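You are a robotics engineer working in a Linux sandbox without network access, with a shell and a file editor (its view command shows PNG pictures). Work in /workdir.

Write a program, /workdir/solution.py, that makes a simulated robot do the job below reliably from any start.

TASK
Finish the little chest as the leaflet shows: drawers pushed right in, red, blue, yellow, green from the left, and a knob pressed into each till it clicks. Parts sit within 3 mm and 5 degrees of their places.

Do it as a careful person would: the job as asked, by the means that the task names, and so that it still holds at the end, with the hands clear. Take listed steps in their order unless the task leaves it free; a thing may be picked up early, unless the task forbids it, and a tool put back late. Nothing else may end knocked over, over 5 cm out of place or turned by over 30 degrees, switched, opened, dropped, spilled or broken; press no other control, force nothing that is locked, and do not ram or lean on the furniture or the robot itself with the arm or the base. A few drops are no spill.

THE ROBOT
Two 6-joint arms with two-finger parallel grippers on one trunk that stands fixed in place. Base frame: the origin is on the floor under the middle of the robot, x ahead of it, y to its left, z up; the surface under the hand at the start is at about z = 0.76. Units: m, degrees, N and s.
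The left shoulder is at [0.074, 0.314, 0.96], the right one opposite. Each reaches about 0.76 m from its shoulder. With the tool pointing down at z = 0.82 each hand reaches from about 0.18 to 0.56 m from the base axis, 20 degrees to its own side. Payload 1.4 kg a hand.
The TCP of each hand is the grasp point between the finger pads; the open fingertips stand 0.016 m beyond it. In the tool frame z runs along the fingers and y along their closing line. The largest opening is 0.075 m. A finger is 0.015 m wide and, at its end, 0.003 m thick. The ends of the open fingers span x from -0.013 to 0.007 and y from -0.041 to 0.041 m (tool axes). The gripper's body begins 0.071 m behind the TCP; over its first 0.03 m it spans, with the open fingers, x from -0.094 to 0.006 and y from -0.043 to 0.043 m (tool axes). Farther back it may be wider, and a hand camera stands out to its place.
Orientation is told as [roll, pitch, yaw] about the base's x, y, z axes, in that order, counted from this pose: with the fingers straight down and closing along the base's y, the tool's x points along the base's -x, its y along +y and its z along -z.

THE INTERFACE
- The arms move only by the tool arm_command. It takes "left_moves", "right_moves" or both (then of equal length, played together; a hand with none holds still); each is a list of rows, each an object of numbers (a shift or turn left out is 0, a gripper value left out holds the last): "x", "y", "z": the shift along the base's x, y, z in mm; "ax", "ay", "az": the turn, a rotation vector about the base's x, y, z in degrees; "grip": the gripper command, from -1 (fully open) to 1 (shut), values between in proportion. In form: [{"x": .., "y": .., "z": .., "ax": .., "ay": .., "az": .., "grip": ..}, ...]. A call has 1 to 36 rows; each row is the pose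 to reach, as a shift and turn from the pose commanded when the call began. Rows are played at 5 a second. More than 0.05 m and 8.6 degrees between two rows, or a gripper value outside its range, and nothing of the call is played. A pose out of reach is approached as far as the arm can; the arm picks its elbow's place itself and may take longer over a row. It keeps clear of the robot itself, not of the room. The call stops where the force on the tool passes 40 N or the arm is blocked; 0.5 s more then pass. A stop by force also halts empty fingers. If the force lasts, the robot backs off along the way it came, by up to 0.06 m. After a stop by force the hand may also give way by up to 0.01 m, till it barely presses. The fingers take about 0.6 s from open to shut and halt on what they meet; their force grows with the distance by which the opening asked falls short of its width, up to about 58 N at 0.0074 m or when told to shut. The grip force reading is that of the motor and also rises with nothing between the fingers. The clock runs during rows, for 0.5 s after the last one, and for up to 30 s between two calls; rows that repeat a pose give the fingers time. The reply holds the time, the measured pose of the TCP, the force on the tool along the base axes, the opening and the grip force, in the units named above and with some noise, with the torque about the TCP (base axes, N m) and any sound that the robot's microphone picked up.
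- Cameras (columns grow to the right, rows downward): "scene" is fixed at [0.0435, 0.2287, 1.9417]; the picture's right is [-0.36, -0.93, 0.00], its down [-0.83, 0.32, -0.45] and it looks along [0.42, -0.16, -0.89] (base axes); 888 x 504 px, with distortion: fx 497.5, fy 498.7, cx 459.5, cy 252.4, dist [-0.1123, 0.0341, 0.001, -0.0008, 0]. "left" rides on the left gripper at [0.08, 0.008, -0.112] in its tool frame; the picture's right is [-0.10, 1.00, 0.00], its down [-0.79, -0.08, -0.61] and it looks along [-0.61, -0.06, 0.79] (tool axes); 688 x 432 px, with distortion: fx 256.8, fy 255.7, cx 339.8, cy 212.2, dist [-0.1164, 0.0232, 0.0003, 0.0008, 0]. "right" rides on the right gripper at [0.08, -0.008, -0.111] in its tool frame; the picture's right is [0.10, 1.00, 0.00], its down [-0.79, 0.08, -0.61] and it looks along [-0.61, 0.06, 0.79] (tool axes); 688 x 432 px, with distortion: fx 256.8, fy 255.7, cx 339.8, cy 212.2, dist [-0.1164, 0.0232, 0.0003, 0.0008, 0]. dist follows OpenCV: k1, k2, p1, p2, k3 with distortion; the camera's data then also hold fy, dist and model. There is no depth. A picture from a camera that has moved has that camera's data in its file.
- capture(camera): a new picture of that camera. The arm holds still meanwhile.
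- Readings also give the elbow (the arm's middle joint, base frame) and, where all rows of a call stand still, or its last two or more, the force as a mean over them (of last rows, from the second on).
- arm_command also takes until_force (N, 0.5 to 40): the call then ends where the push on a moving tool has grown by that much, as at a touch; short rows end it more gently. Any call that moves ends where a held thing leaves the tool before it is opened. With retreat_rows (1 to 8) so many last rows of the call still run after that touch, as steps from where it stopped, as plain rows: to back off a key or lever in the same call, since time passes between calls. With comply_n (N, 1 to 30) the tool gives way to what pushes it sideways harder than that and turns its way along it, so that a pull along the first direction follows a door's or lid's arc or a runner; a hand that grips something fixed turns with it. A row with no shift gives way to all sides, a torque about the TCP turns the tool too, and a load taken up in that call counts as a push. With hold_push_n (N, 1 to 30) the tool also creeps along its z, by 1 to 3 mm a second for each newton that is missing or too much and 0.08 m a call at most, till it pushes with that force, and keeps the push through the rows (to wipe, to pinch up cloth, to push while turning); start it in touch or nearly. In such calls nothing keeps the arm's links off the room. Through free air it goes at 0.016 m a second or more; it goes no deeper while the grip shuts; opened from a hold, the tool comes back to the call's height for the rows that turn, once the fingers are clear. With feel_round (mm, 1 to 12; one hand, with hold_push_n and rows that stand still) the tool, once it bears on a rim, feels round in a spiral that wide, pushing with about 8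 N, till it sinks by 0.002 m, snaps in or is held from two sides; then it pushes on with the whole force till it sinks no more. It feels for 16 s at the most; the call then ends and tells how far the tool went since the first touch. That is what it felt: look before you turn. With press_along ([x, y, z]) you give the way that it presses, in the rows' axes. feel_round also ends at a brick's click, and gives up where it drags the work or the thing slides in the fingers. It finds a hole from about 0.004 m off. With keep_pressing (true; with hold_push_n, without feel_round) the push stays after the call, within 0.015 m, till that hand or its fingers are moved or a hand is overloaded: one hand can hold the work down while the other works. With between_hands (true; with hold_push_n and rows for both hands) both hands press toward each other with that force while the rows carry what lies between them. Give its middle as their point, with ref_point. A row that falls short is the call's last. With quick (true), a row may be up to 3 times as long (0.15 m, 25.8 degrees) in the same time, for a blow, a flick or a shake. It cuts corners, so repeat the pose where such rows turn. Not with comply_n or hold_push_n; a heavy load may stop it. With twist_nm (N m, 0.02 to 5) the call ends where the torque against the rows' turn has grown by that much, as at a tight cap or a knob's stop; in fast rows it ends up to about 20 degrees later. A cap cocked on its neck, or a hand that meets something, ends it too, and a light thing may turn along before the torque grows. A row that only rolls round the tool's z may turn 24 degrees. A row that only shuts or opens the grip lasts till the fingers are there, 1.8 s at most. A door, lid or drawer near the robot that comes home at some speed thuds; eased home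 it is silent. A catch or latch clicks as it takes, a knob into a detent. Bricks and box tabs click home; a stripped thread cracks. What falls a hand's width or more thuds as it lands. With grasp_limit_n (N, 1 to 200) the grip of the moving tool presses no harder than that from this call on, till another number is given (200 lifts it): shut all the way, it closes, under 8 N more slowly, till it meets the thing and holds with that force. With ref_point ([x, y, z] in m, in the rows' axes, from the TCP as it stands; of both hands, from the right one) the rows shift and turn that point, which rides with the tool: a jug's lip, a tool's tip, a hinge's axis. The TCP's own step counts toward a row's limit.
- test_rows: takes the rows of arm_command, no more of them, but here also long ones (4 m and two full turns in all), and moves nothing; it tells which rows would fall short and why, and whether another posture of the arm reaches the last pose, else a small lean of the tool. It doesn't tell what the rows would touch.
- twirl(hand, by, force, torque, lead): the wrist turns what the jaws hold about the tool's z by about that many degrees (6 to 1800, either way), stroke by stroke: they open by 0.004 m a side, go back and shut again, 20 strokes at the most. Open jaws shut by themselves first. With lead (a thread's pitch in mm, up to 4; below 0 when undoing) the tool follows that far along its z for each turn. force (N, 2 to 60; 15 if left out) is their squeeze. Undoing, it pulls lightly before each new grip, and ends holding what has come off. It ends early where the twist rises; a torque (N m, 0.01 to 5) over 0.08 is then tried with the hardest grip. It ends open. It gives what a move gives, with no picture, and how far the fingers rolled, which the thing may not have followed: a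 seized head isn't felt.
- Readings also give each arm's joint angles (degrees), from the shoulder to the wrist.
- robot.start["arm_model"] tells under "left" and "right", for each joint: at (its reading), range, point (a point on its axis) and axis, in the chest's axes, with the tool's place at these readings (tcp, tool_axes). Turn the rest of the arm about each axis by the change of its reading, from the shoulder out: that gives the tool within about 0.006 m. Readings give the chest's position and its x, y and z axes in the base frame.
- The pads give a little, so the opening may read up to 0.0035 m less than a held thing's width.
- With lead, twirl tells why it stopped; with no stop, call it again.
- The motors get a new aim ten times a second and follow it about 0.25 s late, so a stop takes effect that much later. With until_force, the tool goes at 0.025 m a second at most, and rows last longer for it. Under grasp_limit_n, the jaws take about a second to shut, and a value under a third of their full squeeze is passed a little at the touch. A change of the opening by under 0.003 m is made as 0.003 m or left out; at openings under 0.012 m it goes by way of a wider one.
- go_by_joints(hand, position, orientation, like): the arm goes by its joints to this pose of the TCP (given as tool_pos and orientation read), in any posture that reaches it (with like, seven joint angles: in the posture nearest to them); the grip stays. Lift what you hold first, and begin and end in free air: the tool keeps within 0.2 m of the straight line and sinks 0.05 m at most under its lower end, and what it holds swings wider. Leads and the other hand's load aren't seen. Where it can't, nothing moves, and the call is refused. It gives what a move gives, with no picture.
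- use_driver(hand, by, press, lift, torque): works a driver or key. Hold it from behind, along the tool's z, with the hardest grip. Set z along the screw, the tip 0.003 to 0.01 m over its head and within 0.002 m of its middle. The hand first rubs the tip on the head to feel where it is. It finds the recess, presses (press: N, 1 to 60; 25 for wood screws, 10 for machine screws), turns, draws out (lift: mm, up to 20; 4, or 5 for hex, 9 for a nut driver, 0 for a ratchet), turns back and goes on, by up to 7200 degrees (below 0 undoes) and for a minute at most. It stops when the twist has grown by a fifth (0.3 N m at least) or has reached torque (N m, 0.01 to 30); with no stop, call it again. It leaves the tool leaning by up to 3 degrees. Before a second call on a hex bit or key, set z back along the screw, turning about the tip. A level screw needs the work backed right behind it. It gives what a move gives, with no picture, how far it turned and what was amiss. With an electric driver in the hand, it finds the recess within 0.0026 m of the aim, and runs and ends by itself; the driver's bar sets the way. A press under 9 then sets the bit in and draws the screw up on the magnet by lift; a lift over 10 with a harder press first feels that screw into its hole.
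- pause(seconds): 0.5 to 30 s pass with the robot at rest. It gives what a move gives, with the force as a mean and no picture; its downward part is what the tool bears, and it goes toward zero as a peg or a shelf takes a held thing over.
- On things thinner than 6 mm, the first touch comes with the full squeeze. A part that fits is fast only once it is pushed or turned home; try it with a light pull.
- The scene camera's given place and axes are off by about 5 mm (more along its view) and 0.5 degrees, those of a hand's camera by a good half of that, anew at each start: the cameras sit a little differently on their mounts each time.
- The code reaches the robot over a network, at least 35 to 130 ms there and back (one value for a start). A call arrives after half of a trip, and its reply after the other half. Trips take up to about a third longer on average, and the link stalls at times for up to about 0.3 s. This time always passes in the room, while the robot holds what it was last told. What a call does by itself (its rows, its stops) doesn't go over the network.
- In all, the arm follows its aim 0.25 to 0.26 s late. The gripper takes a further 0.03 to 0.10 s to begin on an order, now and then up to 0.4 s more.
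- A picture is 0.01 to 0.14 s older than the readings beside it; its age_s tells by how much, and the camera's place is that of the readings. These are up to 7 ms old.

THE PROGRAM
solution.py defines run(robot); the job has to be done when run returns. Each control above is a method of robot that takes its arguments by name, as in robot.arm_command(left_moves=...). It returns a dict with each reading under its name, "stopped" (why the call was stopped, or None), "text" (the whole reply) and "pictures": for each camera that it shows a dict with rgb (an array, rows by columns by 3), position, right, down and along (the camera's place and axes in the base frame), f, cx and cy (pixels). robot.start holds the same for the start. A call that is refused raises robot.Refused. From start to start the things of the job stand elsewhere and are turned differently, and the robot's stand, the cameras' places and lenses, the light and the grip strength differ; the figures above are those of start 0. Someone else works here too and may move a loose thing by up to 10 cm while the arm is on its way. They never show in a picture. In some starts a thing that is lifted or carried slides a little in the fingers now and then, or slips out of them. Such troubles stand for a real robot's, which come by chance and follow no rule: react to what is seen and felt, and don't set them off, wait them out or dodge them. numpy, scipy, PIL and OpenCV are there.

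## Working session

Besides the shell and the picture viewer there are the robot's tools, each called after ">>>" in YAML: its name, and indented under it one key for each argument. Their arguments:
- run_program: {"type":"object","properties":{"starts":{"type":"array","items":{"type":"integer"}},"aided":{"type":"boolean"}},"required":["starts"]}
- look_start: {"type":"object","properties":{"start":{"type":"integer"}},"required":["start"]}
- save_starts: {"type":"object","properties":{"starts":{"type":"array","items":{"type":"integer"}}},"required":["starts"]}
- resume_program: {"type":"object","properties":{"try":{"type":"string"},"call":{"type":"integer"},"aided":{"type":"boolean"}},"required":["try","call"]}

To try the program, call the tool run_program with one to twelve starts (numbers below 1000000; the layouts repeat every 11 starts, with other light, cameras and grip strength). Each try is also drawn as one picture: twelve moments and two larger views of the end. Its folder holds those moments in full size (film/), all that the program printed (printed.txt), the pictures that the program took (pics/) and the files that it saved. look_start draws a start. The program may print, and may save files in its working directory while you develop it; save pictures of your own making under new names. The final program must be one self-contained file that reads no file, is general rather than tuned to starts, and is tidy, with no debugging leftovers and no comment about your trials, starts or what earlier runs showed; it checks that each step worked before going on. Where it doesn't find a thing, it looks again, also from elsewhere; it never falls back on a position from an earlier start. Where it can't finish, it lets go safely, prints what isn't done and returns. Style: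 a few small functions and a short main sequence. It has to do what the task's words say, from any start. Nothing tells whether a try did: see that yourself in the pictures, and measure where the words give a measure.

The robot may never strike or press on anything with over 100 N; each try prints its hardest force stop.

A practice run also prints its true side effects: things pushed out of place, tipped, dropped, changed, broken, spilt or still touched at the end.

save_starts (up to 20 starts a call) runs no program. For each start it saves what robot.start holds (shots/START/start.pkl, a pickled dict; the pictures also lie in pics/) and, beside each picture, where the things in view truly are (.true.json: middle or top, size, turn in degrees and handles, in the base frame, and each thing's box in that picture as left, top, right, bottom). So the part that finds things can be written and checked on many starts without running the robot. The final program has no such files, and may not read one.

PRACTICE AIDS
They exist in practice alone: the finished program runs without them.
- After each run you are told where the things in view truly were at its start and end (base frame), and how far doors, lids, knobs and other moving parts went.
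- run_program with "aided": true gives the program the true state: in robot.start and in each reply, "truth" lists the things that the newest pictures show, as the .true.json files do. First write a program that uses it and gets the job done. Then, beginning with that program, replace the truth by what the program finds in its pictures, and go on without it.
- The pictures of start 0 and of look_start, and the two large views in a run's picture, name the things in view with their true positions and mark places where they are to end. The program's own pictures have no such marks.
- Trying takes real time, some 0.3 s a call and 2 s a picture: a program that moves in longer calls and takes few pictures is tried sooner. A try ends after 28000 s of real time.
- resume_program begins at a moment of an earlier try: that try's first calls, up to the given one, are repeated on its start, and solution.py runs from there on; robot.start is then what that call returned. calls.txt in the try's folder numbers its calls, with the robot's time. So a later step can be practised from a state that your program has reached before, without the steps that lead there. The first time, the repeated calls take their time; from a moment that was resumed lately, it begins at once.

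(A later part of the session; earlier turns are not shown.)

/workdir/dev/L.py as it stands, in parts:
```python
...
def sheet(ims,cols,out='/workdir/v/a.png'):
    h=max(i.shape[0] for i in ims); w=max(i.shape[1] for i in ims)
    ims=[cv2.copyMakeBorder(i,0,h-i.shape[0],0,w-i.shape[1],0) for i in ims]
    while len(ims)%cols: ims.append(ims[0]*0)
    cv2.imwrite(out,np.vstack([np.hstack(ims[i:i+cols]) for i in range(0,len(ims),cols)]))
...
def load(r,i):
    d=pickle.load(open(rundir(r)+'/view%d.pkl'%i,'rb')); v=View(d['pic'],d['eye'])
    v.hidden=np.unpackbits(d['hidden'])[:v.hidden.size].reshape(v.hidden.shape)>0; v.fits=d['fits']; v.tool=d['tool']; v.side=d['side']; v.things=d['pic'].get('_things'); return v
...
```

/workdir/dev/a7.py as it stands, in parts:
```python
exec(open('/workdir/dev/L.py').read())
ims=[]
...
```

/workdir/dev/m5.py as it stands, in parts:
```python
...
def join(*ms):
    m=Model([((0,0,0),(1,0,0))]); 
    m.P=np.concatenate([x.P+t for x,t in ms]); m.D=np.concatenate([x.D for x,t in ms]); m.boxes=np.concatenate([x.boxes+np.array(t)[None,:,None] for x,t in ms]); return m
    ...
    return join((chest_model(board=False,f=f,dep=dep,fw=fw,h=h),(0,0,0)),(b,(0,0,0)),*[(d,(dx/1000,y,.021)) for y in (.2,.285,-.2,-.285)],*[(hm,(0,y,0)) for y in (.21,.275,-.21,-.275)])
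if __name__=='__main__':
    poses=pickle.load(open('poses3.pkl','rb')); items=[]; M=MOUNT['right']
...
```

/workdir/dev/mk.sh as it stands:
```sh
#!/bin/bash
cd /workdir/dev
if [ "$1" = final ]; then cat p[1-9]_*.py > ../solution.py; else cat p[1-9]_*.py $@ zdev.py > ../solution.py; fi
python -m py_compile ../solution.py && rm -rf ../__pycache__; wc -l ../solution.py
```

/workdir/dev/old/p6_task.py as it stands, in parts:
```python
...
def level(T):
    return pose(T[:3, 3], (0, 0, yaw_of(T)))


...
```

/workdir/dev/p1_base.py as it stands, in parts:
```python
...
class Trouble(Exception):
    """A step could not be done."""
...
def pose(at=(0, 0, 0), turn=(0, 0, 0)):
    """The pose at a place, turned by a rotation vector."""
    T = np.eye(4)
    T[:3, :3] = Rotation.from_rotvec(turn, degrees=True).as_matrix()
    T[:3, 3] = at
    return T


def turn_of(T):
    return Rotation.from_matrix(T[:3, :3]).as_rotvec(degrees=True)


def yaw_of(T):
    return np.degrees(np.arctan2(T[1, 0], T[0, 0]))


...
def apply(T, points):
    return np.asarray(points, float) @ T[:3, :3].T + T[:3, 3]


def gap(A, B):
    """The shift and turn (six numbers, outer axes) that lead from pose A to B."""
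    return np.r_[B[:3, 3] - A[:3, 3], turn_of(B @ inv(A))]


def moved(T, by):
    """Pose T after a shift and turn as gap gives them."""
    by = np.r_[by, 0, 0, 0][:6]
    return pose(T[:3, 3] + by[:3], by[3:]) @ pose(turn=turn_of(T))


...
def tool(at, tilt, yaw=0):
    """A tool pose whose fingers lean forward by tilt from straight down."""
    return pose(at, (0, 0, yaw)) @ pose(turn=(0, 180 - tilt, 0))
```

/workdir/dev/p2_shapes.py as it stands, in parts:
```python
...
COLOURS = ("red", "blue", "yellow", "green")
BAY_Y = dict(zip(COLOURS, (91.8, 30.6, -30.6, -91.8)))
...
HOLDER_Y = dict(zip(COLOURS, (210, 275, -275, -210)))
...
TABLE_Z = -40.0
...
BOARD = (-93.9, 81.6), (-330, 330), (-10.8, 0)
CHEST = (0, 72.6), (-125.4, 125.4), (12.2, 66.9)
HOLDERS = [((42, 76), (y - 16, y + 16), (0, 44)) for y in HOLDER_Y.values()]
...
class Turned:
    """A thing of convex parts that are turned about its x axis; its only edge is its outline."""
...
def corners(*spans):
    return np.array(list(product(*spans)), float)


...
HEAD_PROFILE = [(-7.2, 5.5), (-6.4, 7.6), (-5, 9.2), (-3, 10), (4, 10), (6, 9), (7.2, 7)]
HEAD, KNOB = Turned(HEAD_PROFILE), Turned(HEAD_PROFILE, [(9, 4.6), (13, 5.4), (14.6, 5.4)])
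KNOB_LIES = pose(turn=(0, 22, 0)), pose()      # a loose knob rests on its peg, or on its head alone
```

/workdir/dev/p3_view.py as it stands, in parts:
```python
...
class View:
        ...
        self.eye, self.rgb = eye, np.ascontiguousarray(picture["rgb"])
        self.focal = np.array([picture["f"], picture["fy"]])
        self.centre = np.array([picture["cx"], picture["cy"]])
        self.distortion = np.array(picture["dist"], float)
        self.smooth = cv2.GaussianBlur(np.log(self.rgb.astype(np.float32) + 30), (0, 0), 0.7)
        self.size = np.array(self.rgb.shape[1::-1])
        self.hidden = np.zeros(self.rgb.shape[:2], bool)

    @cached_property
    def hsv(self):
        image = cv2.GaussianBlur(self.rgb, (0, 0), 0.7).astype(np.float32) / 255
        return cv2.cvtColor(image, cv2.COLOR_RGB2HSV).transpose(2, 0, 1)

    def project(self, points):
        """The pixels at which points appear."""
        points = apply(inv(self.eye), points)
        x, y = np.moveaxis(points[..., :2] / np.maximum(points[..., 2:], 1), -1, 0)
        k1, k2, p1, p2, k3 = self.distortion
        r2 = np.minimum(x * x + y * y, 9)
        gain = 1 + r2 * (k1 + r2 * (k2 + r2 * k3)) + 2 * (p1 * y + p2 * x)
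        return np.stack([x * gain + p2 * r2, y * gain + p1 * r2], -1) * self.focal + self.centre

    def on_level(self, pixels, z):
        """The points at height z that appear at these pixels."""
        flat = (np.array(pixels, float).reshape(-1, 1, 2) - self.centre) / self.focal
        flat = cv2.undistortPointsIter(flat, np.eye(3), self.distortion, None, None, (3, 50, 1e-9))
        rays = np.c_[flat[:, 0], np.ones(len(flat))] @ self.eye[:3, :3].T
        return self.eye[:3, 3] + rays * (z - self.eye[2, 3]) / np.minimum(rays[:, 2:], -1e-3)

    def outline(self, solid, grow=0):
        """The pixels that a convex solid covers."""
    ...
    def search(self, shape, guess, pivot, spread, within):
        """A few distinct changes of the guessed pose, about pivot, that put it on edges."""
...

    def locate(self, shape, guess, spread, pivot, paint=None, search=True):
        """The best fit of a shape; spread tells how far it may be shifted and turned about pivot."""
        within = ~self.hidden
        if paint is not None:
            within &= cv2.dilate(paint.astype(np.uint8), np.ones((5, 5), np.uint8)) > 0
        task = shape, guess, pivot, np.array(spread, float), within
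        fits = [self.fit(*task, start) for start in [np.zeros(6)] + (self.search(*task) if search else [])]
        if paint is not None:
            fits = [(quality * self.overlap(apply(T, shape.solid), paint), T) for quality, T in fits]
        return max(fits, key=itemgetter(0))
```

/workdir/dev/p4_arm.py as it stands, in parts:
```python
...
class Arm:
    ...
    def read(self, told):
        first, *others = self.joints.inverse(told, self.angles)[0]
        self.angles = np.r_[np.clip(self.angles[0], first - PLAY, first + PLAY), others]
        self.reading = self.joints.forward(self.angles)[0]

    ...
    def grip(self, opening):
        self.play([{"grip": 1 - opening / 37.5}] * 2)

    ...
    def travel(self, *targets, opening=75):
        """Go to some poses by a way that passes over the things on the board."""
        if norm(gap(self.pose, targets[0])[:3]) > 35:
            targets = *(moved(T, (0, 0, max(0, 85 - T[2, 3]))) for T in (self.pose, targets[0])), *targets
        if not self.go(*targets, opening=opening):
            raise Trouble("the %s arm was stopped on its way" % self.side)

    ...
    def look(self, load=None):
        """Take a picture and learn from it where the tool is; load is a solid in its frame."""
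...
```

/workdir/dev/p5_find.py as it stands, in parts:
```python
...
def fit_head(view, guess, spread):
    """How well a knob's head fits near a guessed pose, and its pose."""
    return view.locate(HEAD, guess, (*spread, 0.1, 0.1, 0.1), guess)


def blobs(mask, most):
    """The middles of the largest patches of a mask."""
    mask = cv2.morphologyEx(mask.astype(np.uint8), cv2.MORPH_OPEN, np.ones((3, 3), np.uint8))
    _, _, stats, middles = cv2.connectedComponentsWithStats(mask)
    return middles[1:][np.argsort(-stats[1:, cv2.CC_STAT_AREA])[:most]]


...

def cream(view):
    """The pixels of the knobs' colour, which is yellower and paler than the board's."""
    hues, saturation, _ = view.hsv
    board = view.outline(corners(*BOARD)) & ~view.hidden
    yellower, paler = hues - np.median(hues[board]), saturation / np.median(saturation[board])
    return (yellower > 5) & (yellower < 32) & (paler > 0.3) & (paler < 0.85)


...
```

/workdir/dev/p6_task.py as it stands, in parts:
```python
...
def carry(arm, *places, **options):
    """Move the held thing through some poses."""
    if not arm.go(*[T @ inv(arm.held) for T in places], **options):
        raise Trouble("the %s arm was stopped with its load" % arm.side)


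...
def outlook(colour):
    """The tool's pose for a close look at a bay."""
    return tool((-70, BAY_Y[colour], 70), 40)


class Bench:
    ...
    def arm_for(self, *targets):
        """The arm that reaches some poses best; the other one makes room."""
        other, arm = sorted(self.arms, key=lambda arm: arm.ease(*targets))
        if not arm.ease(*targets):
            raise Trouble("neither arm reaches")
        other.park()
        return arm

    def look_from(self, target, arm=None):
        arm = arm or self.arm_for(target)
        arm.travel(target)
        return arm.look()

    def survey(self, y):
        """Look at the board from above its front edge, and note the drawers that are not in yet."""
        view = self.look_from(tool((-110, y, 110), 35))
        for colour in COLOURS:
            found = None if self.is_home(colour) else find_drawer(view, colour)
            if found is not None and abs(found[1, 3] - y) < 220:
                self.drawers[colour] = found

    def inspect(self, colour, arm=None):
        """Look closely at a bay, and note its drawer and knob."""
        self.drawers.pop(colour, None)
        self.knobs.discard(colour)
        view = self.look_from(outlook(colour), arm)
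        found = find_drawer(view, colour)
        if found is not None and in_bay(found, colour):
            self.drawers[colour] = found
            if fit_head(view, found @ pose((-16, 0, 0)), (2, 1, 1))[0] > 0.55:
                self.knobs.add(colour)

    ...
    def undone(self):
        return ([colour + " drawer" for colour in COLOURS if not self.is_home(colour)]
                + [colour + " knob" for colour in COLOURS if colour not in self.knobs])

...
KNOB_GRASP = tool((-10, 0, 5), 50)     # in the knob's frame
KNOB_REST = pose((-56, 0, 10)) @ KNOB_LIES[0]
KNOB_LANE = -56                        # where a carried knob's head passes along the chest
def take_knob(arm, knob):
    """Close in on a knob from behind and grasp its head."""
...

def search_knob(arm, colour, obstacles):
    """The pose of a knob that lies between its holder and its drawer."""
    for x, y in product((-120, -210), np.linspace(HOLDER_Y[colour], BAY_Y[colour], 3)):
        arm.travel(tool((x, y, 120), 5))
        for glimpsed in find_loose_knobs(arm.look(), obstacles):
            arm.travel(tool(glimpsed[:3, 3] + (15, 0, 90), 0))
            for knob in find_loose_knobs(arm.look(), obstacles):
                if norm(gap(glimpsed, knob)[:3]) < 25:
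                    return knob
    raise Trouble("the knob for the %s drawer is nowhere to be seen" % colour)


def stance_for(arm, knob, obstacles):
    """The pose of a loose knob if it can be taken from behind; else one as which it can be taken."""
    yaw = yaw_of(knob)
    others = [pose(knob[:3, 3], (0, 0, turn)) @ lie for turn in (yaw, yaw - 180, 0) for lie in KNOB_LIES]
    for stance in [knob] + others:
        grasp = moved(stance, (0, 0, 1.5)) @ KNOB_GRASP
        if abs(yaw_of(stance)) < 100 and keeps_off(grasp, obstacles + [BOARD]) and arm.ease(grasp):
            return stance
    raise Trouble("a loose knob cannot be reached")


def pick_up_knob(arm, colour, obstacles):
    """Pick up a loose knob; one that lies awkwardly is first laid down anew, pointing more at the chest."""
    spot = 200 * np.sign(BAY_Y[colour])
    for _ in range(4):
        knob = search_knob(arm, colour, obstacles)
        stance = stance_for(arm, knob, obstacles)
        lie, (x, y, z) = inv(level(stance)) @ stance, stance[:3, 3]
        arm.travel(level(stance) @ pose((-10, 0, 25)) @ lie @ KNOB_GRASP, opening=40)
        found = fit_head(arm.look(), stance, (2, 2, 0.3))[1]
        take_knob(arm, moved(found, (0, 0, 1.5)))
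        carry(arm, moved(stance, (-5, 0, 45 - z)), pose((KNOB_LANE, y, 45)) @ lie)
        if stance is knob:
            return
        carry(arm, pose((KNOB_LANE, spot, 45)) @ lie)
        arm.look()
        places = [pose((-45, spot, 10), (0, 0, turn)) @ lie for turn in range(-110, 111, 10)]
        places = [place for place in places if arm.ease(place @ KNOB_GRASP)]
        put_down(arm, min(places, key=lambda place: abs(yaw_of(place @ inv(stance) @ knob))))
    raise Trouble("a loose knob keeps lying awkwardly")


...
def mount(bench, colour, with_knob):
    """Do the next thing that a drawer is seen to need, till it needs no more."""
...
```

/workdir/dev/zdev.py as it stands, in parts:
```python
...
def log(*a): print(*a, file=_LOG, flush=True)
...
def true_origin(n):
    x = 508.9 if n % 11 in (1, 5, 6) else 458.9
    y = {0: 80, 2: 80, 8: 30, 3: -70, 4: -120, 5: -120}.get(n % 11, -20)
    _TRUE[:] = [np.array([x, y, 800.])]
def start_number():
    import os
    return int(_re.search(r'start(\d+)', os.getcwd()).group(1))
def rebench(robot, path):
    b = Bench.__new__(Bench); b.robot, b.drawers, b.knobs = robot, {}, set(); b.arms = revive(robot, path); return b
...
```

View /workdir/v/a.png

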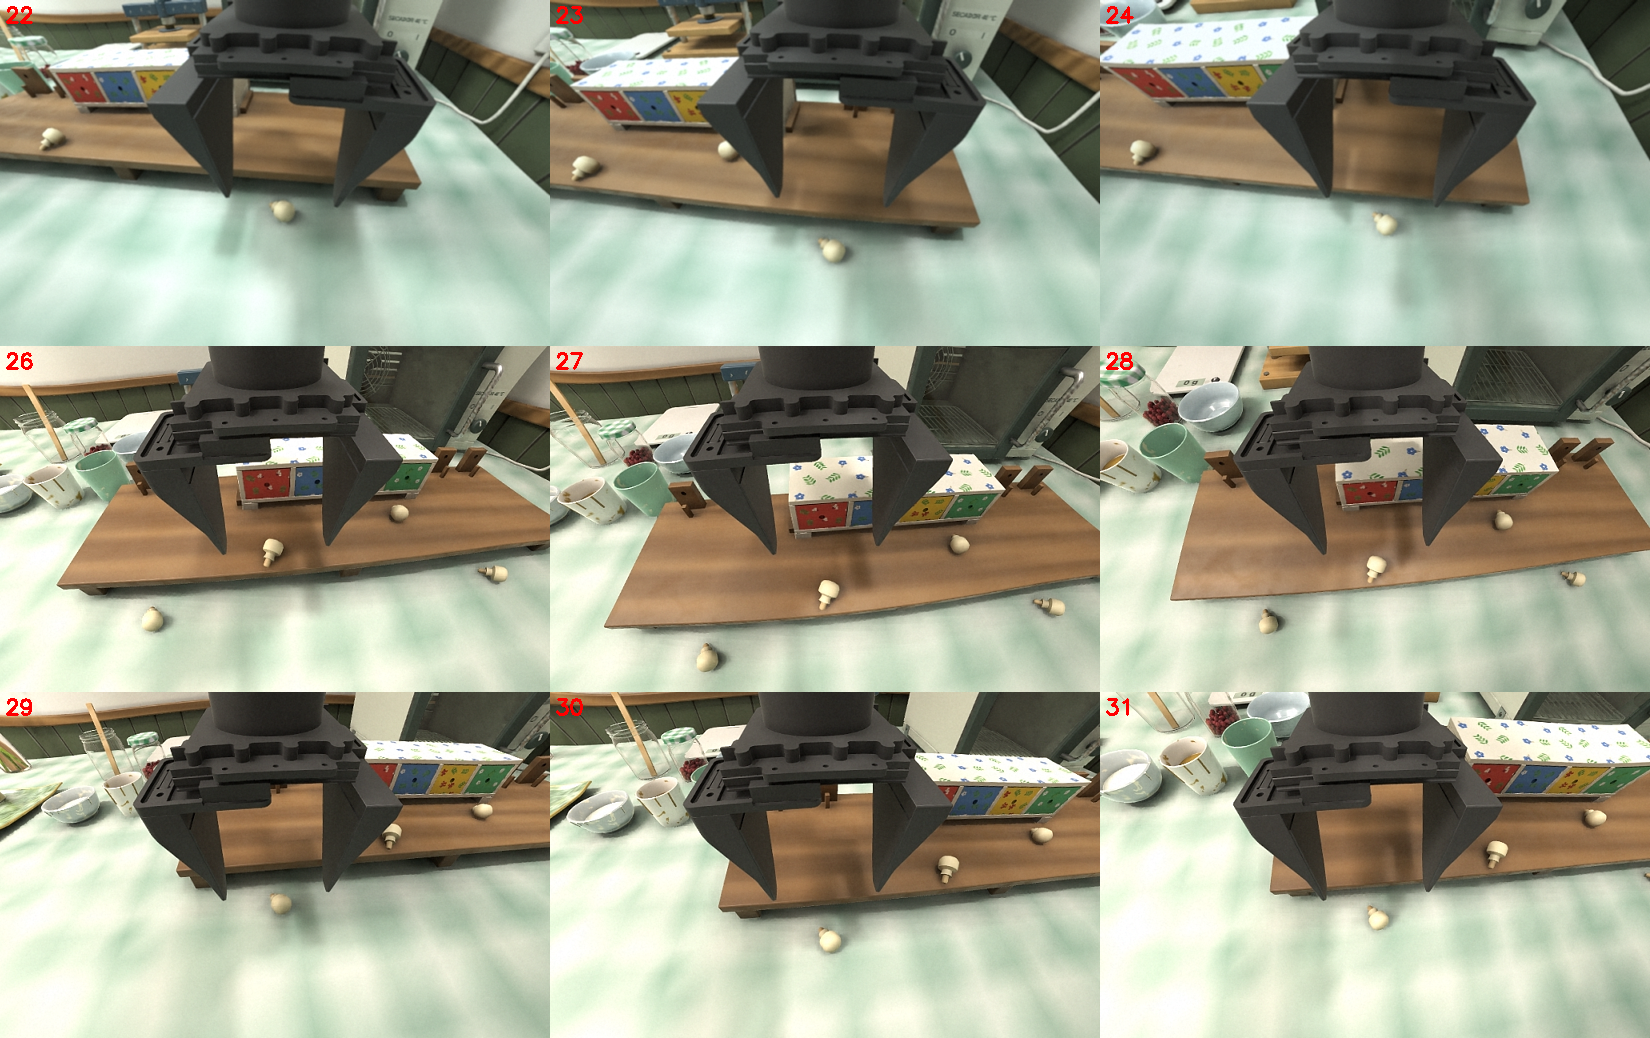

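```bash
cd /workdir/dev; cat > a8.py <<'EOF'
exec(open('/workdir/dev/L.py').read())
def tr(c,yaw): return pose(c,(0,0,yaw))@pose(turn=(0,22,0))@pose((-7.2,0,0))
K18=[tr((-119.9,226,-32.5),-6),tr((-76.9,94,7.5),142),tr((-28.9,-75,7.5),-18),tr((-114.9,-191,-32.5),37)]
def cases():
    for i in range(20,32):
        v=load('018',i)
        for k,T in enumerate(K18):
            u,w=v.project(T[:3,3]).round().astype(int)
            if 40<u<648 and 35<w<397 and not v.hidden[w-14:w+15,u-14:u+15].any() and norm(T[:3,3]-v.eye[:3,3])<330: yield i,k,v,T,u,w
if __name__=='__main__':
    ims=[]
    for i,k,v,T,u,w in list(cases())[:24]:
        c=v.rgb[w-32:w+32,u-32:u+32]; L=np.log(cv2.GaussianBlur(c,(0,0),.5).astype(np.float32)+10)
        bg=np.median(L.reshape(-1,3),0); D=L-bg
        ch=D-D.mean(2,keepdims=True)
        f=lambda x:cv2.resize(x,None,fx=3,fy=3,interpolation=cv2.INTER_CUBIC)[::-1,::-1]
        g=lambda x:np.repeat(np.clip(x*255,0,255).astype(np.uint8)[...,None],3,2)
        im=np.hstack([f(c[...,::-1]),f(g(norm(ch,axis=2)*4+np.maximum(D.mean(2),0)*1.5))]).copy(); cv2.putText(im,'%d/%d'%(i,k),(3,14),0,.5,(0,0,255),1); ims.append(im)
    sheet(ims,4)
EOF
python a8.py
```

```text
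(no output)
```

View /workdir/v/a.png

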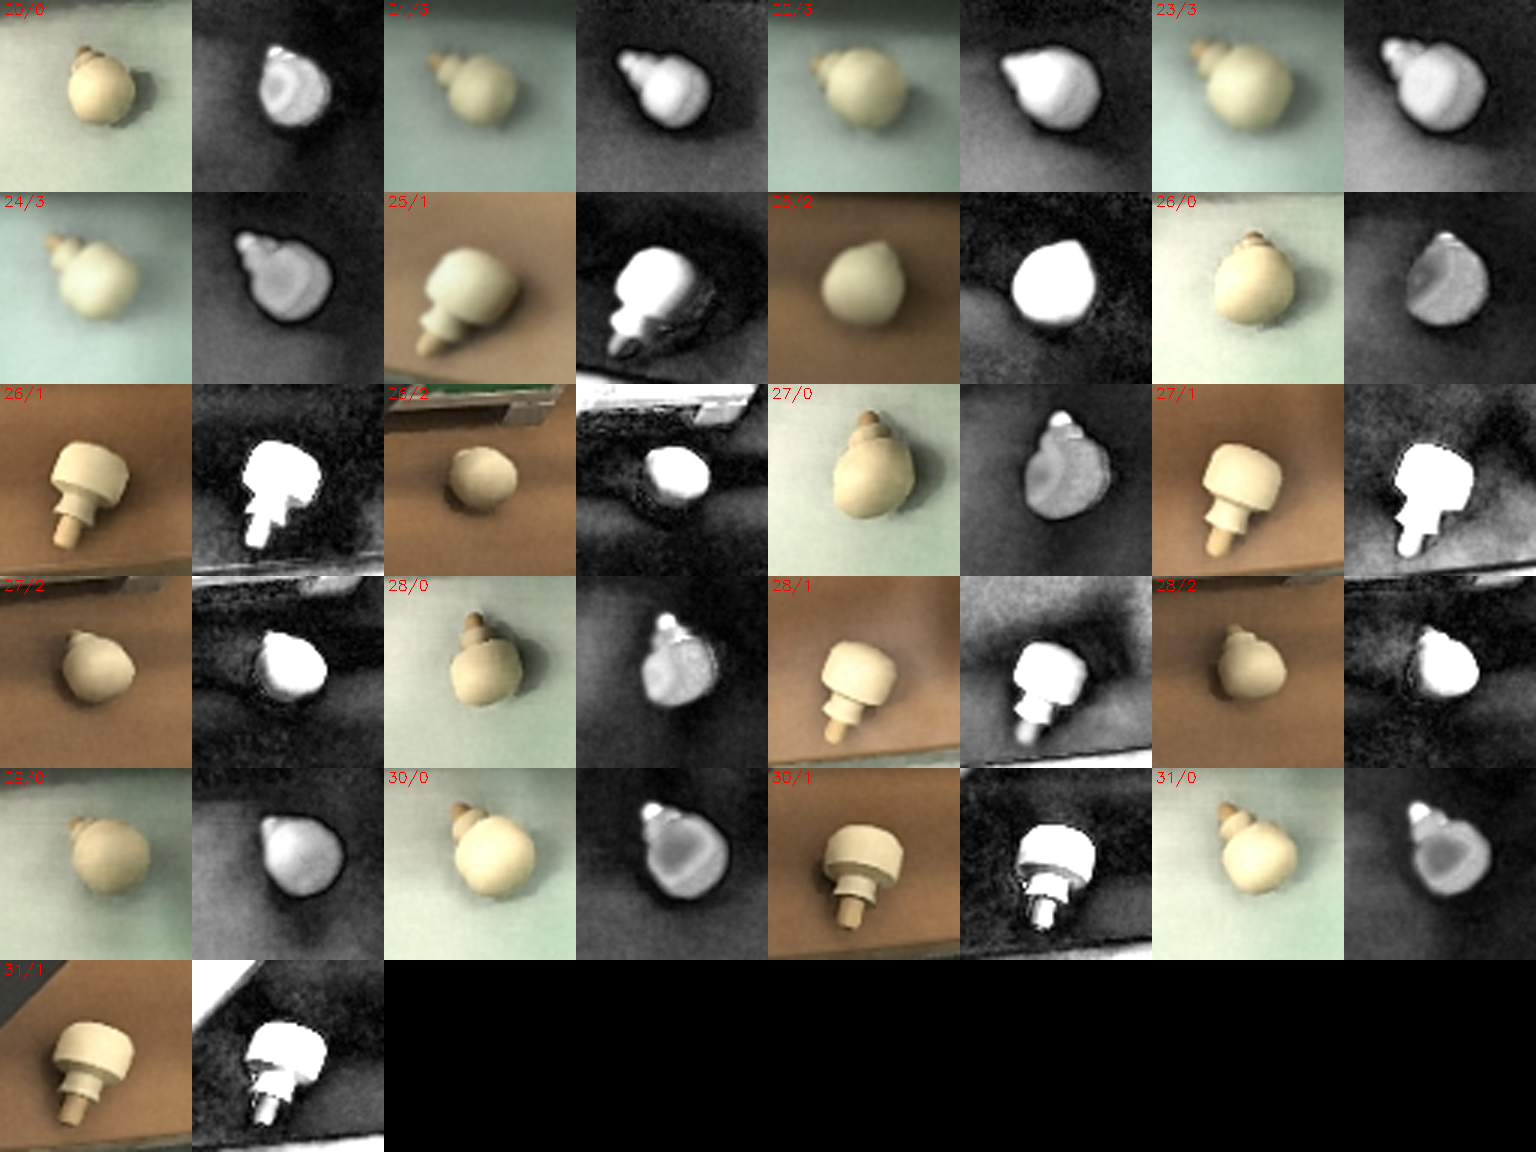

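```bash
cd /workdir/dev; python - <<'EOF'
s=open('p5_find.py').read()
s=s[:s.index("def cream")]
s+='''def standing_out(view):
    """How much each pixel differs in hue from its surroundings, or is brighter, which no shadow is."""
    change = view.smooth - np.log(cv2.medianBlur(view.rgb, 61) + np.float32(30))
    brighter = change.mean(2)
    return np.minimum(0.7, 5 * norm(change - brighter[..., None], axis=2) + 2 * np.maximum(brighter, 0))


def match_knob(view, marked, guess):
    """How well a knob's silhouette matches the marked pixels near a guessed pose, and its pose."""
    middle = view.project(guess[:3, 3])
    template = np.zeros((61, 61), np.uint8)
    for part in KNOB_PARTS:
        pixels = (view.project(apply(guess, part)) - middle + 30) * 16
        cv2.fillConvexPoly(template, cv2.convexHull(pixels.astype(np.int32)), 255, cv2.LINE_AA, 4)
    template = cv2.GaussianBlur(template.astype(np.float32), (0, 0), 1)
    scores = cv2.matchTemplate(cv2.getRectSubPix(marked, (71, 71), tuple(middle)), template, cv2.TM_CCOEFF_NORMED)
    _, score, _, best = cv2.minMaxLoc(scores)
    return score, pose(view.on_level(middle + best - 5, guess[2, 3])[0], turn_of(guess))


def find_loose_knobs(view, obstacles):
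    """The poses of the knobs that lie on the board or the table."""
    hidden = np.any([view.hidden] + [view.outline(corners(*box), 1) for box in obstacles], 0)
    marked, knobs = standing_out(view) * ~hidden, []
    pale = (marked > 0.35) & (abs(view.hsv[0] - 48) < 25)
    for middle in blobs(cv2.erode(pale.astype(np.uint8), np.ones((5, 5), np.uint8)), 12):
        head = view.on_level(middle, 10)[0]
        if head[0] < BOARD[0][0] or abs(head[1]) > BOARD[1][1]:
            head = view.on_level(middle, TABLE_Z + 10)[0]
        if -330 < head[0] < 80 and abs(head[1]) < 400:
            guesses = [pose(head, (0, 0, yaw)) @ lie for lie in KNOB_LIES for yaw in range(-180, 180, 5)]
            fits = [match_knob(view, marked, guess) for guess in guesses]
            score, knob = max(fits, key=itemgetter(0))
            view.all.append(fits)
            if score > 0.7:
                knobs.append(knob)
    return knobs
'''
open('p5_find.py','w').write(s)
s=open('p2_shapes.py').read()
s=s.replace("HEAD, KNOB = Turned(HEAD_PROFILE), Turned(HEAD_PROFILE, [(9, 4.6), (13, 5.4), (14.6, 5.4)])\n",
"HEAD, KNOB = Turned(HEAD_PROFILE), Turned(HEAD_PROFILE, [(7, 4.4), (14.6, 5.4)], [(14, 3), (22, 3), (23, 2)])\nKNOB_PARTS = KNOB.parts\n")
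open('p2_shapes.py','w').write(s)
EOF
cat > a6.py <<'EOF'
exec(open('/workdir/dev/a8.py').read().split('def cases')[0])
K17=[pose((-50,152,10),(0,0,-5)),pose((-25,40,10),(0,0,-85)),pose((-62,-78,10),(0,0,175)),pose((-52,-146,10),(0,0,-5))]
OB=[CHEST]+HOLDERS
for r,ids,K in (('017',range(26,35),K17),('018',range(20,32),K18)):
  for i in ids:
    v=load(r,i); v.all=[]; t=time.time(); ks=find_loose_knobs(v,OB); t=time.time()-t; out=''; junk=0
    for fits in v.all:
        q,T=max(fits,key=itemgetter(0)); k=int(np.argmin([norm((T-k)[:3,3]) for k in K])); e=gap(K[k],T)
        q0,q1=max(f[0] for f in fits[:72]),max(f[0] for f in fits[72:])
        if norm(e[:3])>20: junk=max(junk,q); continue
        out+=' | k%d d%3.0f %.2f%+.2f e%3.0f%3.0f y%4.0f'%(k,norm(T[:3,3]-v.eye[:3,3]),q0,q1-q0,e[0],e[1],(yaw_of(T)-yaw_of(K[k])+180)%360-180)
    print(r,i,'%.1fs j%.2f'%(t,junk),out)
EOF
python a6.py
```

```text
017 26 1.4s j0.59  | k3 d244 0.80-0.00 e  3  3 y  10 | k2 d262 0.72+0.01 e  3  4 y  15 | k0 d435 0.58-0.01 e  5 10 y  30 | k1 d363 0.70-0.00 e  6  9 y  10
017 27 0.9s j0.72  | k3 d279 0.59+0.01 e  3  2 y  10 | k0 d459 0.68-0.01 e  3  7 y  30 | k2 d300 0.77-0.00 e  5  5 y   0
017 28 0.8s j0.69  | k3 d330 0.57-0.00 e  3  3 y  10 | k0 d488 0.64-0.02 e  1  6 y  20
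017 29 0.6s j0.43  | k2 d252 0.73+0.02 e  2 -2 y   5 | k0 d286 0.80-0.00 e  4  4 y-130
017 30 0.7s j0.74  | k1 d308 0.73+0.01 e  9  6 y -35 | k0 d323 0.76-0.00 e  5  4 y-130
017 31 0.5s j0.67 
017 32 0.4s j0.49  | k0 d258 0.74-0.02 e  1 -1 y  10
017 33 0.8s j0.67  | k0 d292 0.72-0.01 e  1  1 y -15 | k2 d404 0.57-0.00 e  2 -2 y  40 | k3 d461 0.67-0.01 e  1 -5 y   0
017 34 1.1s j0.62  | k0 d336 0.57-0.03 e  1 -1 y  -5 | k2 d438 0.50-0.02 e  8 -6 y  25
018 20 0.9s j0.65  | k0 d281 0.58+0.02 e -3 -4 y  31 | k1 d274 0.68-0.02 e  3  0 y  13 | k3 d456 0.38+0.01 e  4 -3 y -47
018 21 1.0s j0.74  | k3 d261 0.51+0.00 e -2 -3 y  13 | k0 d465 0.44+0.03 e -1  4 y  11 | k1 d356 0.65-0.02 e  5 10 y  18
018 22 1.0s j0.79  | k3 d207 0.53+0.00 e  0 -1 y  13 | k1 d370 0.51-0.02 e  6 14 y  18
018 23 1.0s j0.65  | k3 d205 0.81-0.01 e -0 -1 y   8 | k1 d353 0.67-0.00 e  4 11 y  23
018 24 1.3s j0.77  | k3 d214 0.76+0.02 e -1 -2 y  13 | k1 d357 0.71-0.01 e  4 13 y  33
018 25 1.2s j0.73  | k3 d250 0.83-0.02 e -0 -2 y   8 | k2 d209 0.90-0.03 e  0  0 y   3 | k0 d373 0.61+0.02 e  1 -2 y  96 | k1 d259 0.82-0.02 e  2  5 y  13
018 26 1.0s j0.53  | k0 d262 0.59+0.05 e -3 -4 y  26 | k1 d221 0.70-0.02 e  2  1 y   8 | k3 d376 0.41+0.02 e  2 -2 y -42
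018 27 0.9s j0.65  | k0 d274 0.80+0.03 e -2 -4 y  26 | k1 d218 0.80-0.02 e  1  1 y   8 | k3 d386 0.52-0.02 e -1 -2 y   8 | k2 d291 0.78-0.02 e -0 -1 y  -7
018 28 0.9s j0.71  | k0 d290 0.62+0.02 e -4 -4 y  21 | k1 d228 0.73-0.00 e  2  1 y  13 | k3 d400 0.55-0.00 e -0 -3 y  13 | k2 d296 0.85-0.02 e -1 -2 y   3
018 29 0.9s j0.52  | k0 d215 0.63+0.04 e -1 -5 y  36 | k2 d407 0.71+0.03 e  8-12 y   3
018 30 1.1s j0.61  | k0 d215 0.94-0.02 e  1 -5 y  36 | k1 d249 0.69-0.01 e  2 -1 y  13 | k2 d386 0.67-0.02 e  3 -7 y  -7
018 31 1.3s j0.65  | k0 d225 0.91+0.00 e -1 -5 y  36 | k1 d250 0.70-0.01 e  1 -1 y  13 | k2 d382 0.69-0.02 e  1 -4 y -12
```

```bash
cd /workdir/dev; python - <<'EOF'
s=open('p5_find.py').read()
s=s[:s.index("def standing_out")]
s+='''def fit_loose_knob(head, *views):
    """How well a knob fits that lies with its head near a place, and its pose."""
    guesses = [pose(head, (0, 0, yaw)) @ lie for lie in KNOB_LIES for yaw in range(-180, 180, 5)]
    guess = max(guesses, key=lambda T: sum(view.likeness(KNOB, T) for view in views))
    return views[-1].locate(KNOB, guess, (5, 5, 0.3, 0.1, 0.1, 1), pose(head))


def find_loose_knobs(view, obstacles):
    """Where the heads of knobs seem to lie on the board or the table, the likeliest first."""
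    view.hidden = np.any([view.hidden] + [view.outline(corners(*box), 1) for box in obstacles], 0)
    cream, fits = (view.standing_out > 0.35) & (abs(view.hsv[0] - 48) < 25), []
    for middle in blobs(cv2.erode(cream.astype(np.uint8), np.ones((5, 5), np.uint8)), 12):
        head = view.on_level(middle, 10)[0]
        if head[0] < BOARD[0][0] or abs(head[1]) > BOARD[1][1]:
            head = view.on_level(middle, TABLE_Z + 10)[0]
        if -330 < head[0] < 80 and abs(head[1]) < 400:
            fits.append(fit_loose_knob(head, view))
    view.all = fits
    return [T[:3, 3] for quality, T in sorted(fits, key=itemgetter(0), reverse=True) if quality > 0.45]
'''
open('p5_find.py','w').write(s)
s=open('p2_shapes.py').read()
s=s.replace("KNOB_PARTS = KNOB.parts\n","")
open('p2_shapes.py','w').write(s)
s=open('p3_view.py').read()
s=s.replace('''    def project(self, points):''','''    @cached_property
    def standing_out(self):
        """How far each pixel differs in hue from its surroundings or is brighter, as no shadow is."""
        change = self.smooth - np.log(cv2.medianBlur(self.rgb, 61) + np.float32(30))
        brighter = change.mean(2)
        amount = 5 * norm(change - brighter[..., None], axis=2) + 2 * np.maximum(brighter, 0)
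        return np.minimum(amount, 0.7) * ~self.hidden

    def project(self, points):''')
s=s.replace('''    def locate(self, shape, guess, spread, pivot, paint=None, search=True):''','''    def likeness(self, shape, T):
        """How like a small turned shape's silhouette the pixels are that stand out near it."""
        middle, silhouette = self.project(T[:3, 3]), np.zeros((61, 61), np.uint8)
        for part in shape.parts:
            pixels = (self.project(apply(T, part)) - middle + 30) * 16
            cv2.fillConvexPoly(silhouette, cv2.convexHull(pixels.astype(np.int32)), 255, cv2.LINE_AA, 4)
        window = cv2.getRectSubPix(self.standing_out, (85, 85), tuple(middle))
        return cv2.matchTemplate(window, cv2.blur(np.float32(silhouette), (3, 3)), cv2.TM_CCOEFF_NORMED).max()

    def locate(self, shape, guess, spread, pivot, paint=None):''')
s=s.replace("[np.zeros(6)] + (self.search(*task) if search else [])]","[np.zeros(6)] + self.search(*task)]")
open('p3_view.py','w').write(s)
EOF
cat > a6.py <<'EOF'
exec(open('/workdir/dev/L.py').read())
K17=[pose((-50,152,10),(0,0,-5)),pose((-25,40,10),(0,0,-85)),pose((-62,-78,10),(0,0,175)),pose((-52,-146,10),(0,0,-5))]
K18=[pose((-127,222,-30),(0,0,25)),pose((-70,91,10),(0,0,155)),pose((-35,-73,10),(0,0,-18)),pose((-120,-196,-30),(0,0,47))]
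OB=[CHEST]+HOLDERS
d=lambda q,T,K:'%.2f e%3.0f%3.0f y%4.0f%s'%(q,*gap(K,T)[:2],(yaw_of(T)-yaw_of(K)+180)%360-180,'L' if T[2,0]>-.2 else ' ')
for r,ids,K in (('017',range(26,35),K17),('018',range(20,32),K18)):
  for i in ids:
    v=load(r,i); t=time.time(); ks=find_loose_knobs(v,OB); t=time.time()-t; out=''; junk=0
    for q,T in v.all:
        k=int(np.argmin([norm((T-k)[:3,3]) for k in K])); e=gap(K[k],T)
        if norm(e[:3])>20: junk=max(junk,q); continue
        out+=' | k%d d%3.0f '%(k,norm(T[:3,3]-v.eye[:3,3]))+d(q,T,K[k])
    print(r,i,'%.1fs j%.2f'%(t,junk),out)
for r,K,k,pairs in (('018',K18,0,[(26,29),(27,30),(20,29)]),('018',K18,1,[(30,26),(25,27),(31,28)]),('018',K18,2,[(27,25),(28,25)]),('018',K18,3,[(25,22),(25,23),(21,22)]),('017',K17,0,[(30,32),(29,33)]),('017',K17,1,[(33,30),(27,29)]),('017',K17,2,[(26,29),(33,27)]),('017',K17,3,[(30,26),(29,27)])):
    print(r,k,[d(*fit_loose_knob(K[k][:3,3]+(4,-4,0),load(r,a),load(r,b)),K[k]) for a,b in pairs])
EOF
python a6.py
```

```text
017 26 2.3s j0.33  | k3 d242 0.82 e  1  3 y  10  | k2 d264 0.46 e  4  5 y  15L | k0 d433 0.56 e  4  7 y  30  | k1 d360 0.40 e  4  8 y  10 
017 27 1.8s j0.34  | k3 d278 0.42 e  1  2 y  10L | k0 d455 0.58 e  0  4 y  30  | k2 d300 0.55 e  6  4 y  -0 
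017 28 1.5s j0.47  | k3 d328 0.81 e  1  2 y  10  | k0 d486 0.68 e  1  4 y  20 
017 29 1.2s j0.41  | k2 d250 0.68 e -1 -1 y   5L | k0 d284 0.59 e  1  2 y-130 
017 30 1.4s j0.40  | k1 d303 0.56 e  1 -0 y -35L | k0 d320 0.56 e  2  2 y-130 
017 31 1.1s j0.53 
017 32 0.9s j0.36  | k0 d258 0.91 e  1 -1 y  10 
017 33 1.7s j0.45  | k0 d292 0.73 e  0  1 y -15  | k2 d404 0.59 e  2 -2 y  40  | k3 d457 0.74 e -0 -1 y -10 
017 34 1.6s j0.43  | k0 d335 0.84 e  0 -1 y  -5  | k2 d435 0.59 e  5 -5 y  25 
018 20 1.9s j0.47  | k0 d280 0.60 e -5 -1 y   0L | k1 d274 0.68 e  2 -1 y  -0  | k3 d452 0.59 e -2  2 y -17 
018 21 2.1s j0.50  | k3 d263 0.41 e  2 -1 y   3L | k0 d467 0.34 e  3 11 y -15L | k1 d351 0.48 e  0  4 y  10 
018 22 1.9s j0.41  | k3 d209 0.34 e  4  1 y   3L | k1 d371 0.45 e  5 15 y  25 
018 23 2.4s j0.46  | k3 d206 0.46 e  1  0 y  -2  | k1 d346 0.50 e -0  3 y  10 
018 24 2.6s j0.34  | k3 d215 0.35 e  2  0 y   3L | k1 d348 0.53 e -1  3 y  20 
018 25 2.1s j0.32  | k3 d249 0.42 e -1  1 y  -2  | k2 d209 0.66 e  0 -1 y   3  | k0 d369 0.63 e  2 -3 y  65L | k1 d256 0.68 e -1  1 y  -0 
018 26 1.7s j0.38  | k0 d262 0.37 e -4  1 y  -5L | k1 d221 0.73 e  1 -1 y  -5  | k3 d373 0.54 e -3  1 y -57L
018 27 1.5s j0.38  | k0 d272 0.55 e -2 -4 y  -5L | k1 d218 0.67 e -1 -0 y  -5  | k3 d386 0.65 e  0 -1 y  -2  | k2 d291 0.74 e -1 -1 y  -7 
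018 28 1.7s j0.34  | k0 d288 0.46 e -3 -4 y -10L | k1 d228 0.70 e -2 -0 y  -0  | k3 d400 0.85 e -0 -2 y   3  | k2 d296 0.74 e -1 -2 y   3 
018 29 1.5s j0.47  | k0 d216 0.47 e  2 -0 y   5L | k2 d391 0.55 e -3  1 y   3L
018 30 1.8s j0.54  | k0 d214 0.63 e  1 -0 y   5  | k1 d249 0.72 e -0 -2 y  -0  | k2 d383 0.81 e  1 -4 y  -7 
018 31 2.0s j0.37  | k0 d226 0.49 e  2  0 y   5L | k1 d251 0.65 e  1 -2 y   0  | k2 d380 0.73 e -0 -2 y -12 
018 0 ['0.40 e  3 -1 y  -5L', '0.65 e -0 -0 y  -0 ', '0.46 e  3 -0 y   0L']
018 1 ['0.73 e  1 -1 y  -5 ', '0.67 e -1 -0 y  -5 ', '0.69 e -2 -0 y  -0 ']
018 2 ['0.65 e  0 -1 y   3 ', '0.65 e  0 -1 y   3 ']
018 3 ['0.48 e -0 -3 y  -2 ', '0.47 e  1 -0 y  -2 ', '0.30 e  5  5 y   3L']
017 0 ['0.92 e  1 -0 y   5 ', '0.72 e  0  0 y  -0 ']
017 1 ['0.74 e  0  1 y  10 ', '0.60 e  8  2 y 130L']
017 2 ['0.67 e  1 -1 y  10L', '0.55 e  1 -5 y  10L']
017 3 ['0.75 e  1  3 y  -5 ', '0.38 e -8  1 y   5L']
```

```bash
cd /workdir/dev; python - <<'EOF'
s=open('p5_find.py').read()
old=s[s.index("def fit_loose_knob"):s.index("def find_loose_knobs")]
s=s.replace(old,'''def fit_loose_knob(head, *views):
    """How well a knob fits that lies with its head near a place, and its pose."""
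    fits = []
    for lie in KNOB_LIES:
        guesses = [pose(head, (0, 0, yaw)) @ lie for yaw in range(-180, 180, 5)]
        guess = max(guesses, key=lambda T: sum(view.likeness(KNOB, T) for view in views))
        qualities, poses = zip(*(view.locate(KNOB, guess, (5, 5, 0.3, 0.1, 0.1, 3), pose(head)) for view in views))
        fits.append((np.mean(qualities), poses[-1]))
    views[-1].lies = fits
    return max(fits, key=itemgetter(0))


''')
open('p5_find.py','w').write(s)
s=open('a6.py').read()
s=s[:s.index("for r,ids,K in")]+'''
for r,K,k,pairs in (('018',K18,0,[(26,29),(27,30),(20,29)]),('018',K18,1,[(30,26),(25,27),(31,28)]),('018',K18,2,[(27,25),(28,25)]),('018',K18,3,[(25,22),(25,23),(21,22)]),('017',K17,0,[(30,32),(29,33)]),('017',K17,1,[(33,30),(27,29)]),('017',K17,2,[(26,29),(33,27)]),('017',K17,3,[(30,26),(29,27)])):
    out=[]
    for a,b in pairs:
        vb=load(r,b); fit_loose_knob(K[k][:3,3]+(4,-4,0),load(r,a),vb); out.append(' / '.join(d(*f,K[k]) for f in vb.lies))
    print(r,k,' || '.join(out))
'''
open('a9.py','w').write(s)
EOF
python a9.py
```

```text
018 0 0.59 e  1 -1 y   0  / 0.32 e  3 -1 y  -5L || 0.58 e  0 -0 y  -1  / 0.51 e -3 -3 y   4L || 0.60 e  1 -1 y   0  / 0.43 e  3 -0 y   1L
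018 1 0.67 e  1 -1 y  -5  / 0.75 e -1 -0 y  -0L || 0.71 e -1 -0 y  -4  / 0.63 e -1 -0 y  -0L || 0.68 e -2 -0 y  -1  / 0.65 e -2 -0 y  -4L
018 2 0.66 e  0 -1 y   3  / 0.46 e  0 -1 y   3L || 0.71 e  0 -1 y   3  / 0.50 e -0 -1 y   8L
018 3 0.46 e -0 -3 y   0  / 0.35 e  6  6 y   9L || 0.45 e  1 -0 y  -1  / 0.34 e -1  1 y   9L || 0.53 e -0 -3 y   0  / 0.36 e  6  5 y   4L
017 0 0.80 e  1 -0 y   4  / 0.52 e  1 -0 y-150L || 0.80 e  0  0 y  -1  / 0.64 e  1  1 y-146L
017 1 0.79 e  0  1 y  12  / 0.57 e -0  0 y -20L || 0.64 e  0 -1 y 115  / 0.59 e  8  2 y 130L
017 2 0.51 e -1 -1 y-161  / 0.58 e  1 -1 y   9L || 0.59 e  0  1 y  10  / 0.57 e  1 -5 y  10L
017 3 0.82 e  1  3 y  -2  / 0.52 e -4  4 y   6L || 0.76 e -0  7 y  -5  / 0.39 e -8  1 y   5L
```

```bash
cd /workdir/dev; python - <<'EOF'
s=open('p5_find.py').read()
s=s.replace("    views[-1].lies = fits\n","").replace("    view.all = fits\n","").replace("if quality > 0.45]","if quality > 0.42]")
open('p5_find.py','w').write(s)
s=open('p6_task.py').read()
old=s[s.index("def search_knob"):s.index("def stance_for")]
s=s.replace(old,'''def search_knob(arm, colour, obstacles):
    """The pose of a loose knob, found from afar and then seen from one side and from behind."""
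    for x, y in product((-120, -210), np.linspace(HOLDER_Y[colour], BAY_Y[colour], 3)):
        for head in find_loose_knobs(arm.look_from(tool((x, y, 120), 10)), obstacles):
            views = [arm.look_from(tool(head + (-10, aside * arm.sign, 80), 15)) for aside in (130, 0)]
            quality, knob = fit_loose_knob(head, *views)
            if quality > 0.42:
                return knob
    raise Trouble("the knob for the %s drawer is nowhere to be seen" % colour)


''')
s=s.replace('''    def look_from(self, target, arm=None):
        arm = arm or self.arm_for(target)
        arm.travel(target)
        return arm.look()

''','')
s=s.replace('''        view = self.look_from(tool((-110, y, 110), 35))
''','''        above = tool((-110, y, 110), 35)
        view = self.arm_for(above).look_from(above)
''')
s=s.replace("view = self.look_from(outlook(colour), arm)","view = (arm or self.arm_for(outlook(colour))).look_from(outlook(colour))")
s=s.replace('''        arm.travel(level(stance) @ pose((-10, 0, 25)) @ lie @ KNOB_GRASP, opening=40)
        found = fit_head(arm.look(), stance, (2, 2, 0.3))[1]
        take_knob(arm, moved(found, (0, 0, 1.5)))
''','''        arm.travel(level(stance) @ pose((-15, 0, 25)) @ lie @ KNOB_GRASP, opening=40)
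        found = fit_head(arm.look(), knob, (2, 2, 0.3))[1]
        take_knob(arm, pose(found[:3, 3] + (0, 0, 1.5), turn_of(stance)))
''')
s=s.replace("KNOB_REST = pose((-56, 0, 10)) @ KNOB_LIES[0]","KNOB_REST = pose((-50, 0, 14), (0, 30, 0))")
open('p6_task.py','w').write(s)
s=open('p4_arm.py').read()
s=s.rstrip('\n')+'''

    def look_from(self, target):
        self.travel(target)
        return self.look()
'''
open('p4_arm.py','w').write(s)
EOF
cat > x5.py <<'EOF'


def run(robot):
    n = start_number(); true_origin(n); rng = np.random.default_rng(n + SEED)
    bench = rebench(robot, '/workdir/runs/016_start%d/start.pkl' % n)
    for arm in bench.arms:
        if abs(arm.pose[1, 3]) < 200: arm.look(); arm.look()
    real, dropped = globals()['insert_knob'], set()
    def insert_knob(arm, colour):
        if colour not in dropped:
            dropped.add(colour); kind = KINDS[COLOURS.index(colour)]
            y = rng.uniform(HOLDER_Y[colour], BAY_Y[colour]) if False else HOLDER_Y[colour] + rng.uniform(0.1, 0.9) * (BAY_Y[colour] - HOLDER_Y[colour])
            carry(arm, pose((-56, arm.pose[1, 3], 35)))
            if kind == 'move':
                carry(arm, pose((-56, y + 30 * arm.sign, 35))); carry(arm, pose((-56, y - 40 * arm.sign, 35)), opening=45)
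            elif kind == 'front':
                carry(arm, pose((-56, BAY_Y[colour], 35)), pose((-26, BAY_Y[colour], 40))); arm.grip(45)
            elif kind == 'turn':
                carry(arm, pose((-56, y, 45))); carry(arm, pose((-56, y, 45), (0, 0, -arm.sign * rng.uniform(50, 85))) @ pose(turn=(0, 25, 0))); arm.grip(45)
            elif kind == 'table':
                carry(arm, pose((-56, y, 35)), pose((-125, y, 35))); arm.grip(45)
            elif kind == 'still':
                carry(arm, pose((-56, y, 25))); arm.grip(45)
            arm.grip(0); log('DROPPED', colour, kind)
        return real(arm, colour)
    globals()['insert_knob'] = insert_knob
    for colour in COLOURS: print(colour, mount(bench, colour, True))
    print(bench.undone())
EOF
echo "SEED=0; KINDS=['move','front','turn','table']" > x0.py; ./mk.sh x0.py x5.py
```

```text
1175 ../solution.py
```

>>> resume_program:
  try: "016_start8"
  call: 97

```text
start 8: the program ran to its end; ended at 1278 s after 544 calls; force stops 0; side effects: none; picture: runs/019_start8/film.png
truly, at the start (base frame, m): red drawer middle [0.418, -0.17, 0.821], turned -90.0 degrees; blue drawer middle [0.418, -0.255, 0.821], turned -90.0 degrees; yellow drawer middle [0.418, 0.23, 0.821], turned -90.0 degrees; green drawer middle [0.418, 0.315, 0.821], turned -90.0 degrees; drawer knob middle [0.518, 0.305, 0.832], turned -90.0 degrees; drawer knob middle [0.518, 0.24, 0.832], turned -90.0 degrees; drawer knob middle [0.518, -0.18, 0.832], turned -90.0 degrees; drawer knob middle [0.518, -0.245, 0.832], turned -90.0 degrees; mixing cup middle [0.582, 0.408, 0.795], turned -90.0 degrees; drying box knob middle [0.644, -0.354, 0.84], turned to -35.0 degrees (shut -35.0, open 35.0); paint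 cup middle [0.57, 0.5, 0.79], turned -90.0 degrees; drying box door middle [0.651, -0.176, 0.887], turned to 0.0 degrees (shut 0.0, open 110.0); chest work board middle [0.455, 0.03, 0.805], turned -90.0 degrees; small chest middle [0.495, 0.03, 0.834], turned -90.0 degrees; drying box plug middle [0.57, -0.548, 0.92], turned -180.0 degrees; drying box cord middle [0.622, -0.49, 0.791]
truly, at the end (base frame, m): red drawer middle [0.493, 0.123, 0.839], turned -90.0 degrees; blue drawer middle [0.493, 0.061, 0.839], turned -90.0 degrees; yellow drawer middle [0.493, 0.0, 0.839], turned -90.0 degrees; green drawer middle [0.493, -0.062, 0.839], turned -90.0 degrees; drawer knob middle [0.453, 0.061, 0.839], turned -90.0 degrees; drawer knob middle [0.453, 0.123, 0.839], turned -90.0 degrees; drawer knob middle [0.339, -0.083, 0.77], turned -92.0 degrees; drawer knob middle [0.453, 0.0, 0.839], turned -90.0 degrees; chest work board middle [0.455, 0.03, 0.805], turned -90.0 degrees; paint cup middle [0.57, 0.5, 0.79], turned -90.0 degrees; small chest middle [0.496, 0.03, 0.834], turned -90.0 degrees; mixing cup middle [0.582, 0.408, 0.795], turned -90.0 degrees; glue bowl middle [0.57, 0.615, 0.78], turned -90.0 degrees; bead jar lid middle [0.72, 0.51, 0.847], turned -90.0 degrees; bead bowl middle [0.7, 0.39, 0.783], turned -90.0 degrees; bead jar middle [0.72, 0.51, 0.805], turned -90.0 degrees
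truly, parts that move: drying box knob turns from -35 (shut) to 35 (open) degrees: -35 at the start, -35 to -35 on the way, -35 at the end; drying box door turns from 0 (shut) to 110 (open) degrees: 0 at the start, 0 to 0 on the way, 0 at the end
Trying again: the load has slipped out of the fingers
Trying again: a loose knob cannot be reached
Trying again: a loose knob cannot be reached
red True
Trying again: the load has slipped out of the fingers
blue True
Trying again: the load has slipped out of the fingers
Trying again: the knob for the yellow drawer is nowhere to be seen
yellow True
Trying again: the load has slipped out of the fingers
Trying again: a loose knob cannot be reached
Trying again: the fingers missed their aim
Trying again: the fingers missed their aim
Trying again: the fingers missed their aim
Trying again: the fingers missed their aim
Trying again: the fingers missed their aim
Trying again: the fingers missed their aim
Trying again: the fingers missed their aim
Trying again: the fingers missed their aim
Trying again: the fingers missed their aim
Trying again: the fingers missed their aim
green False
['green knob']
```

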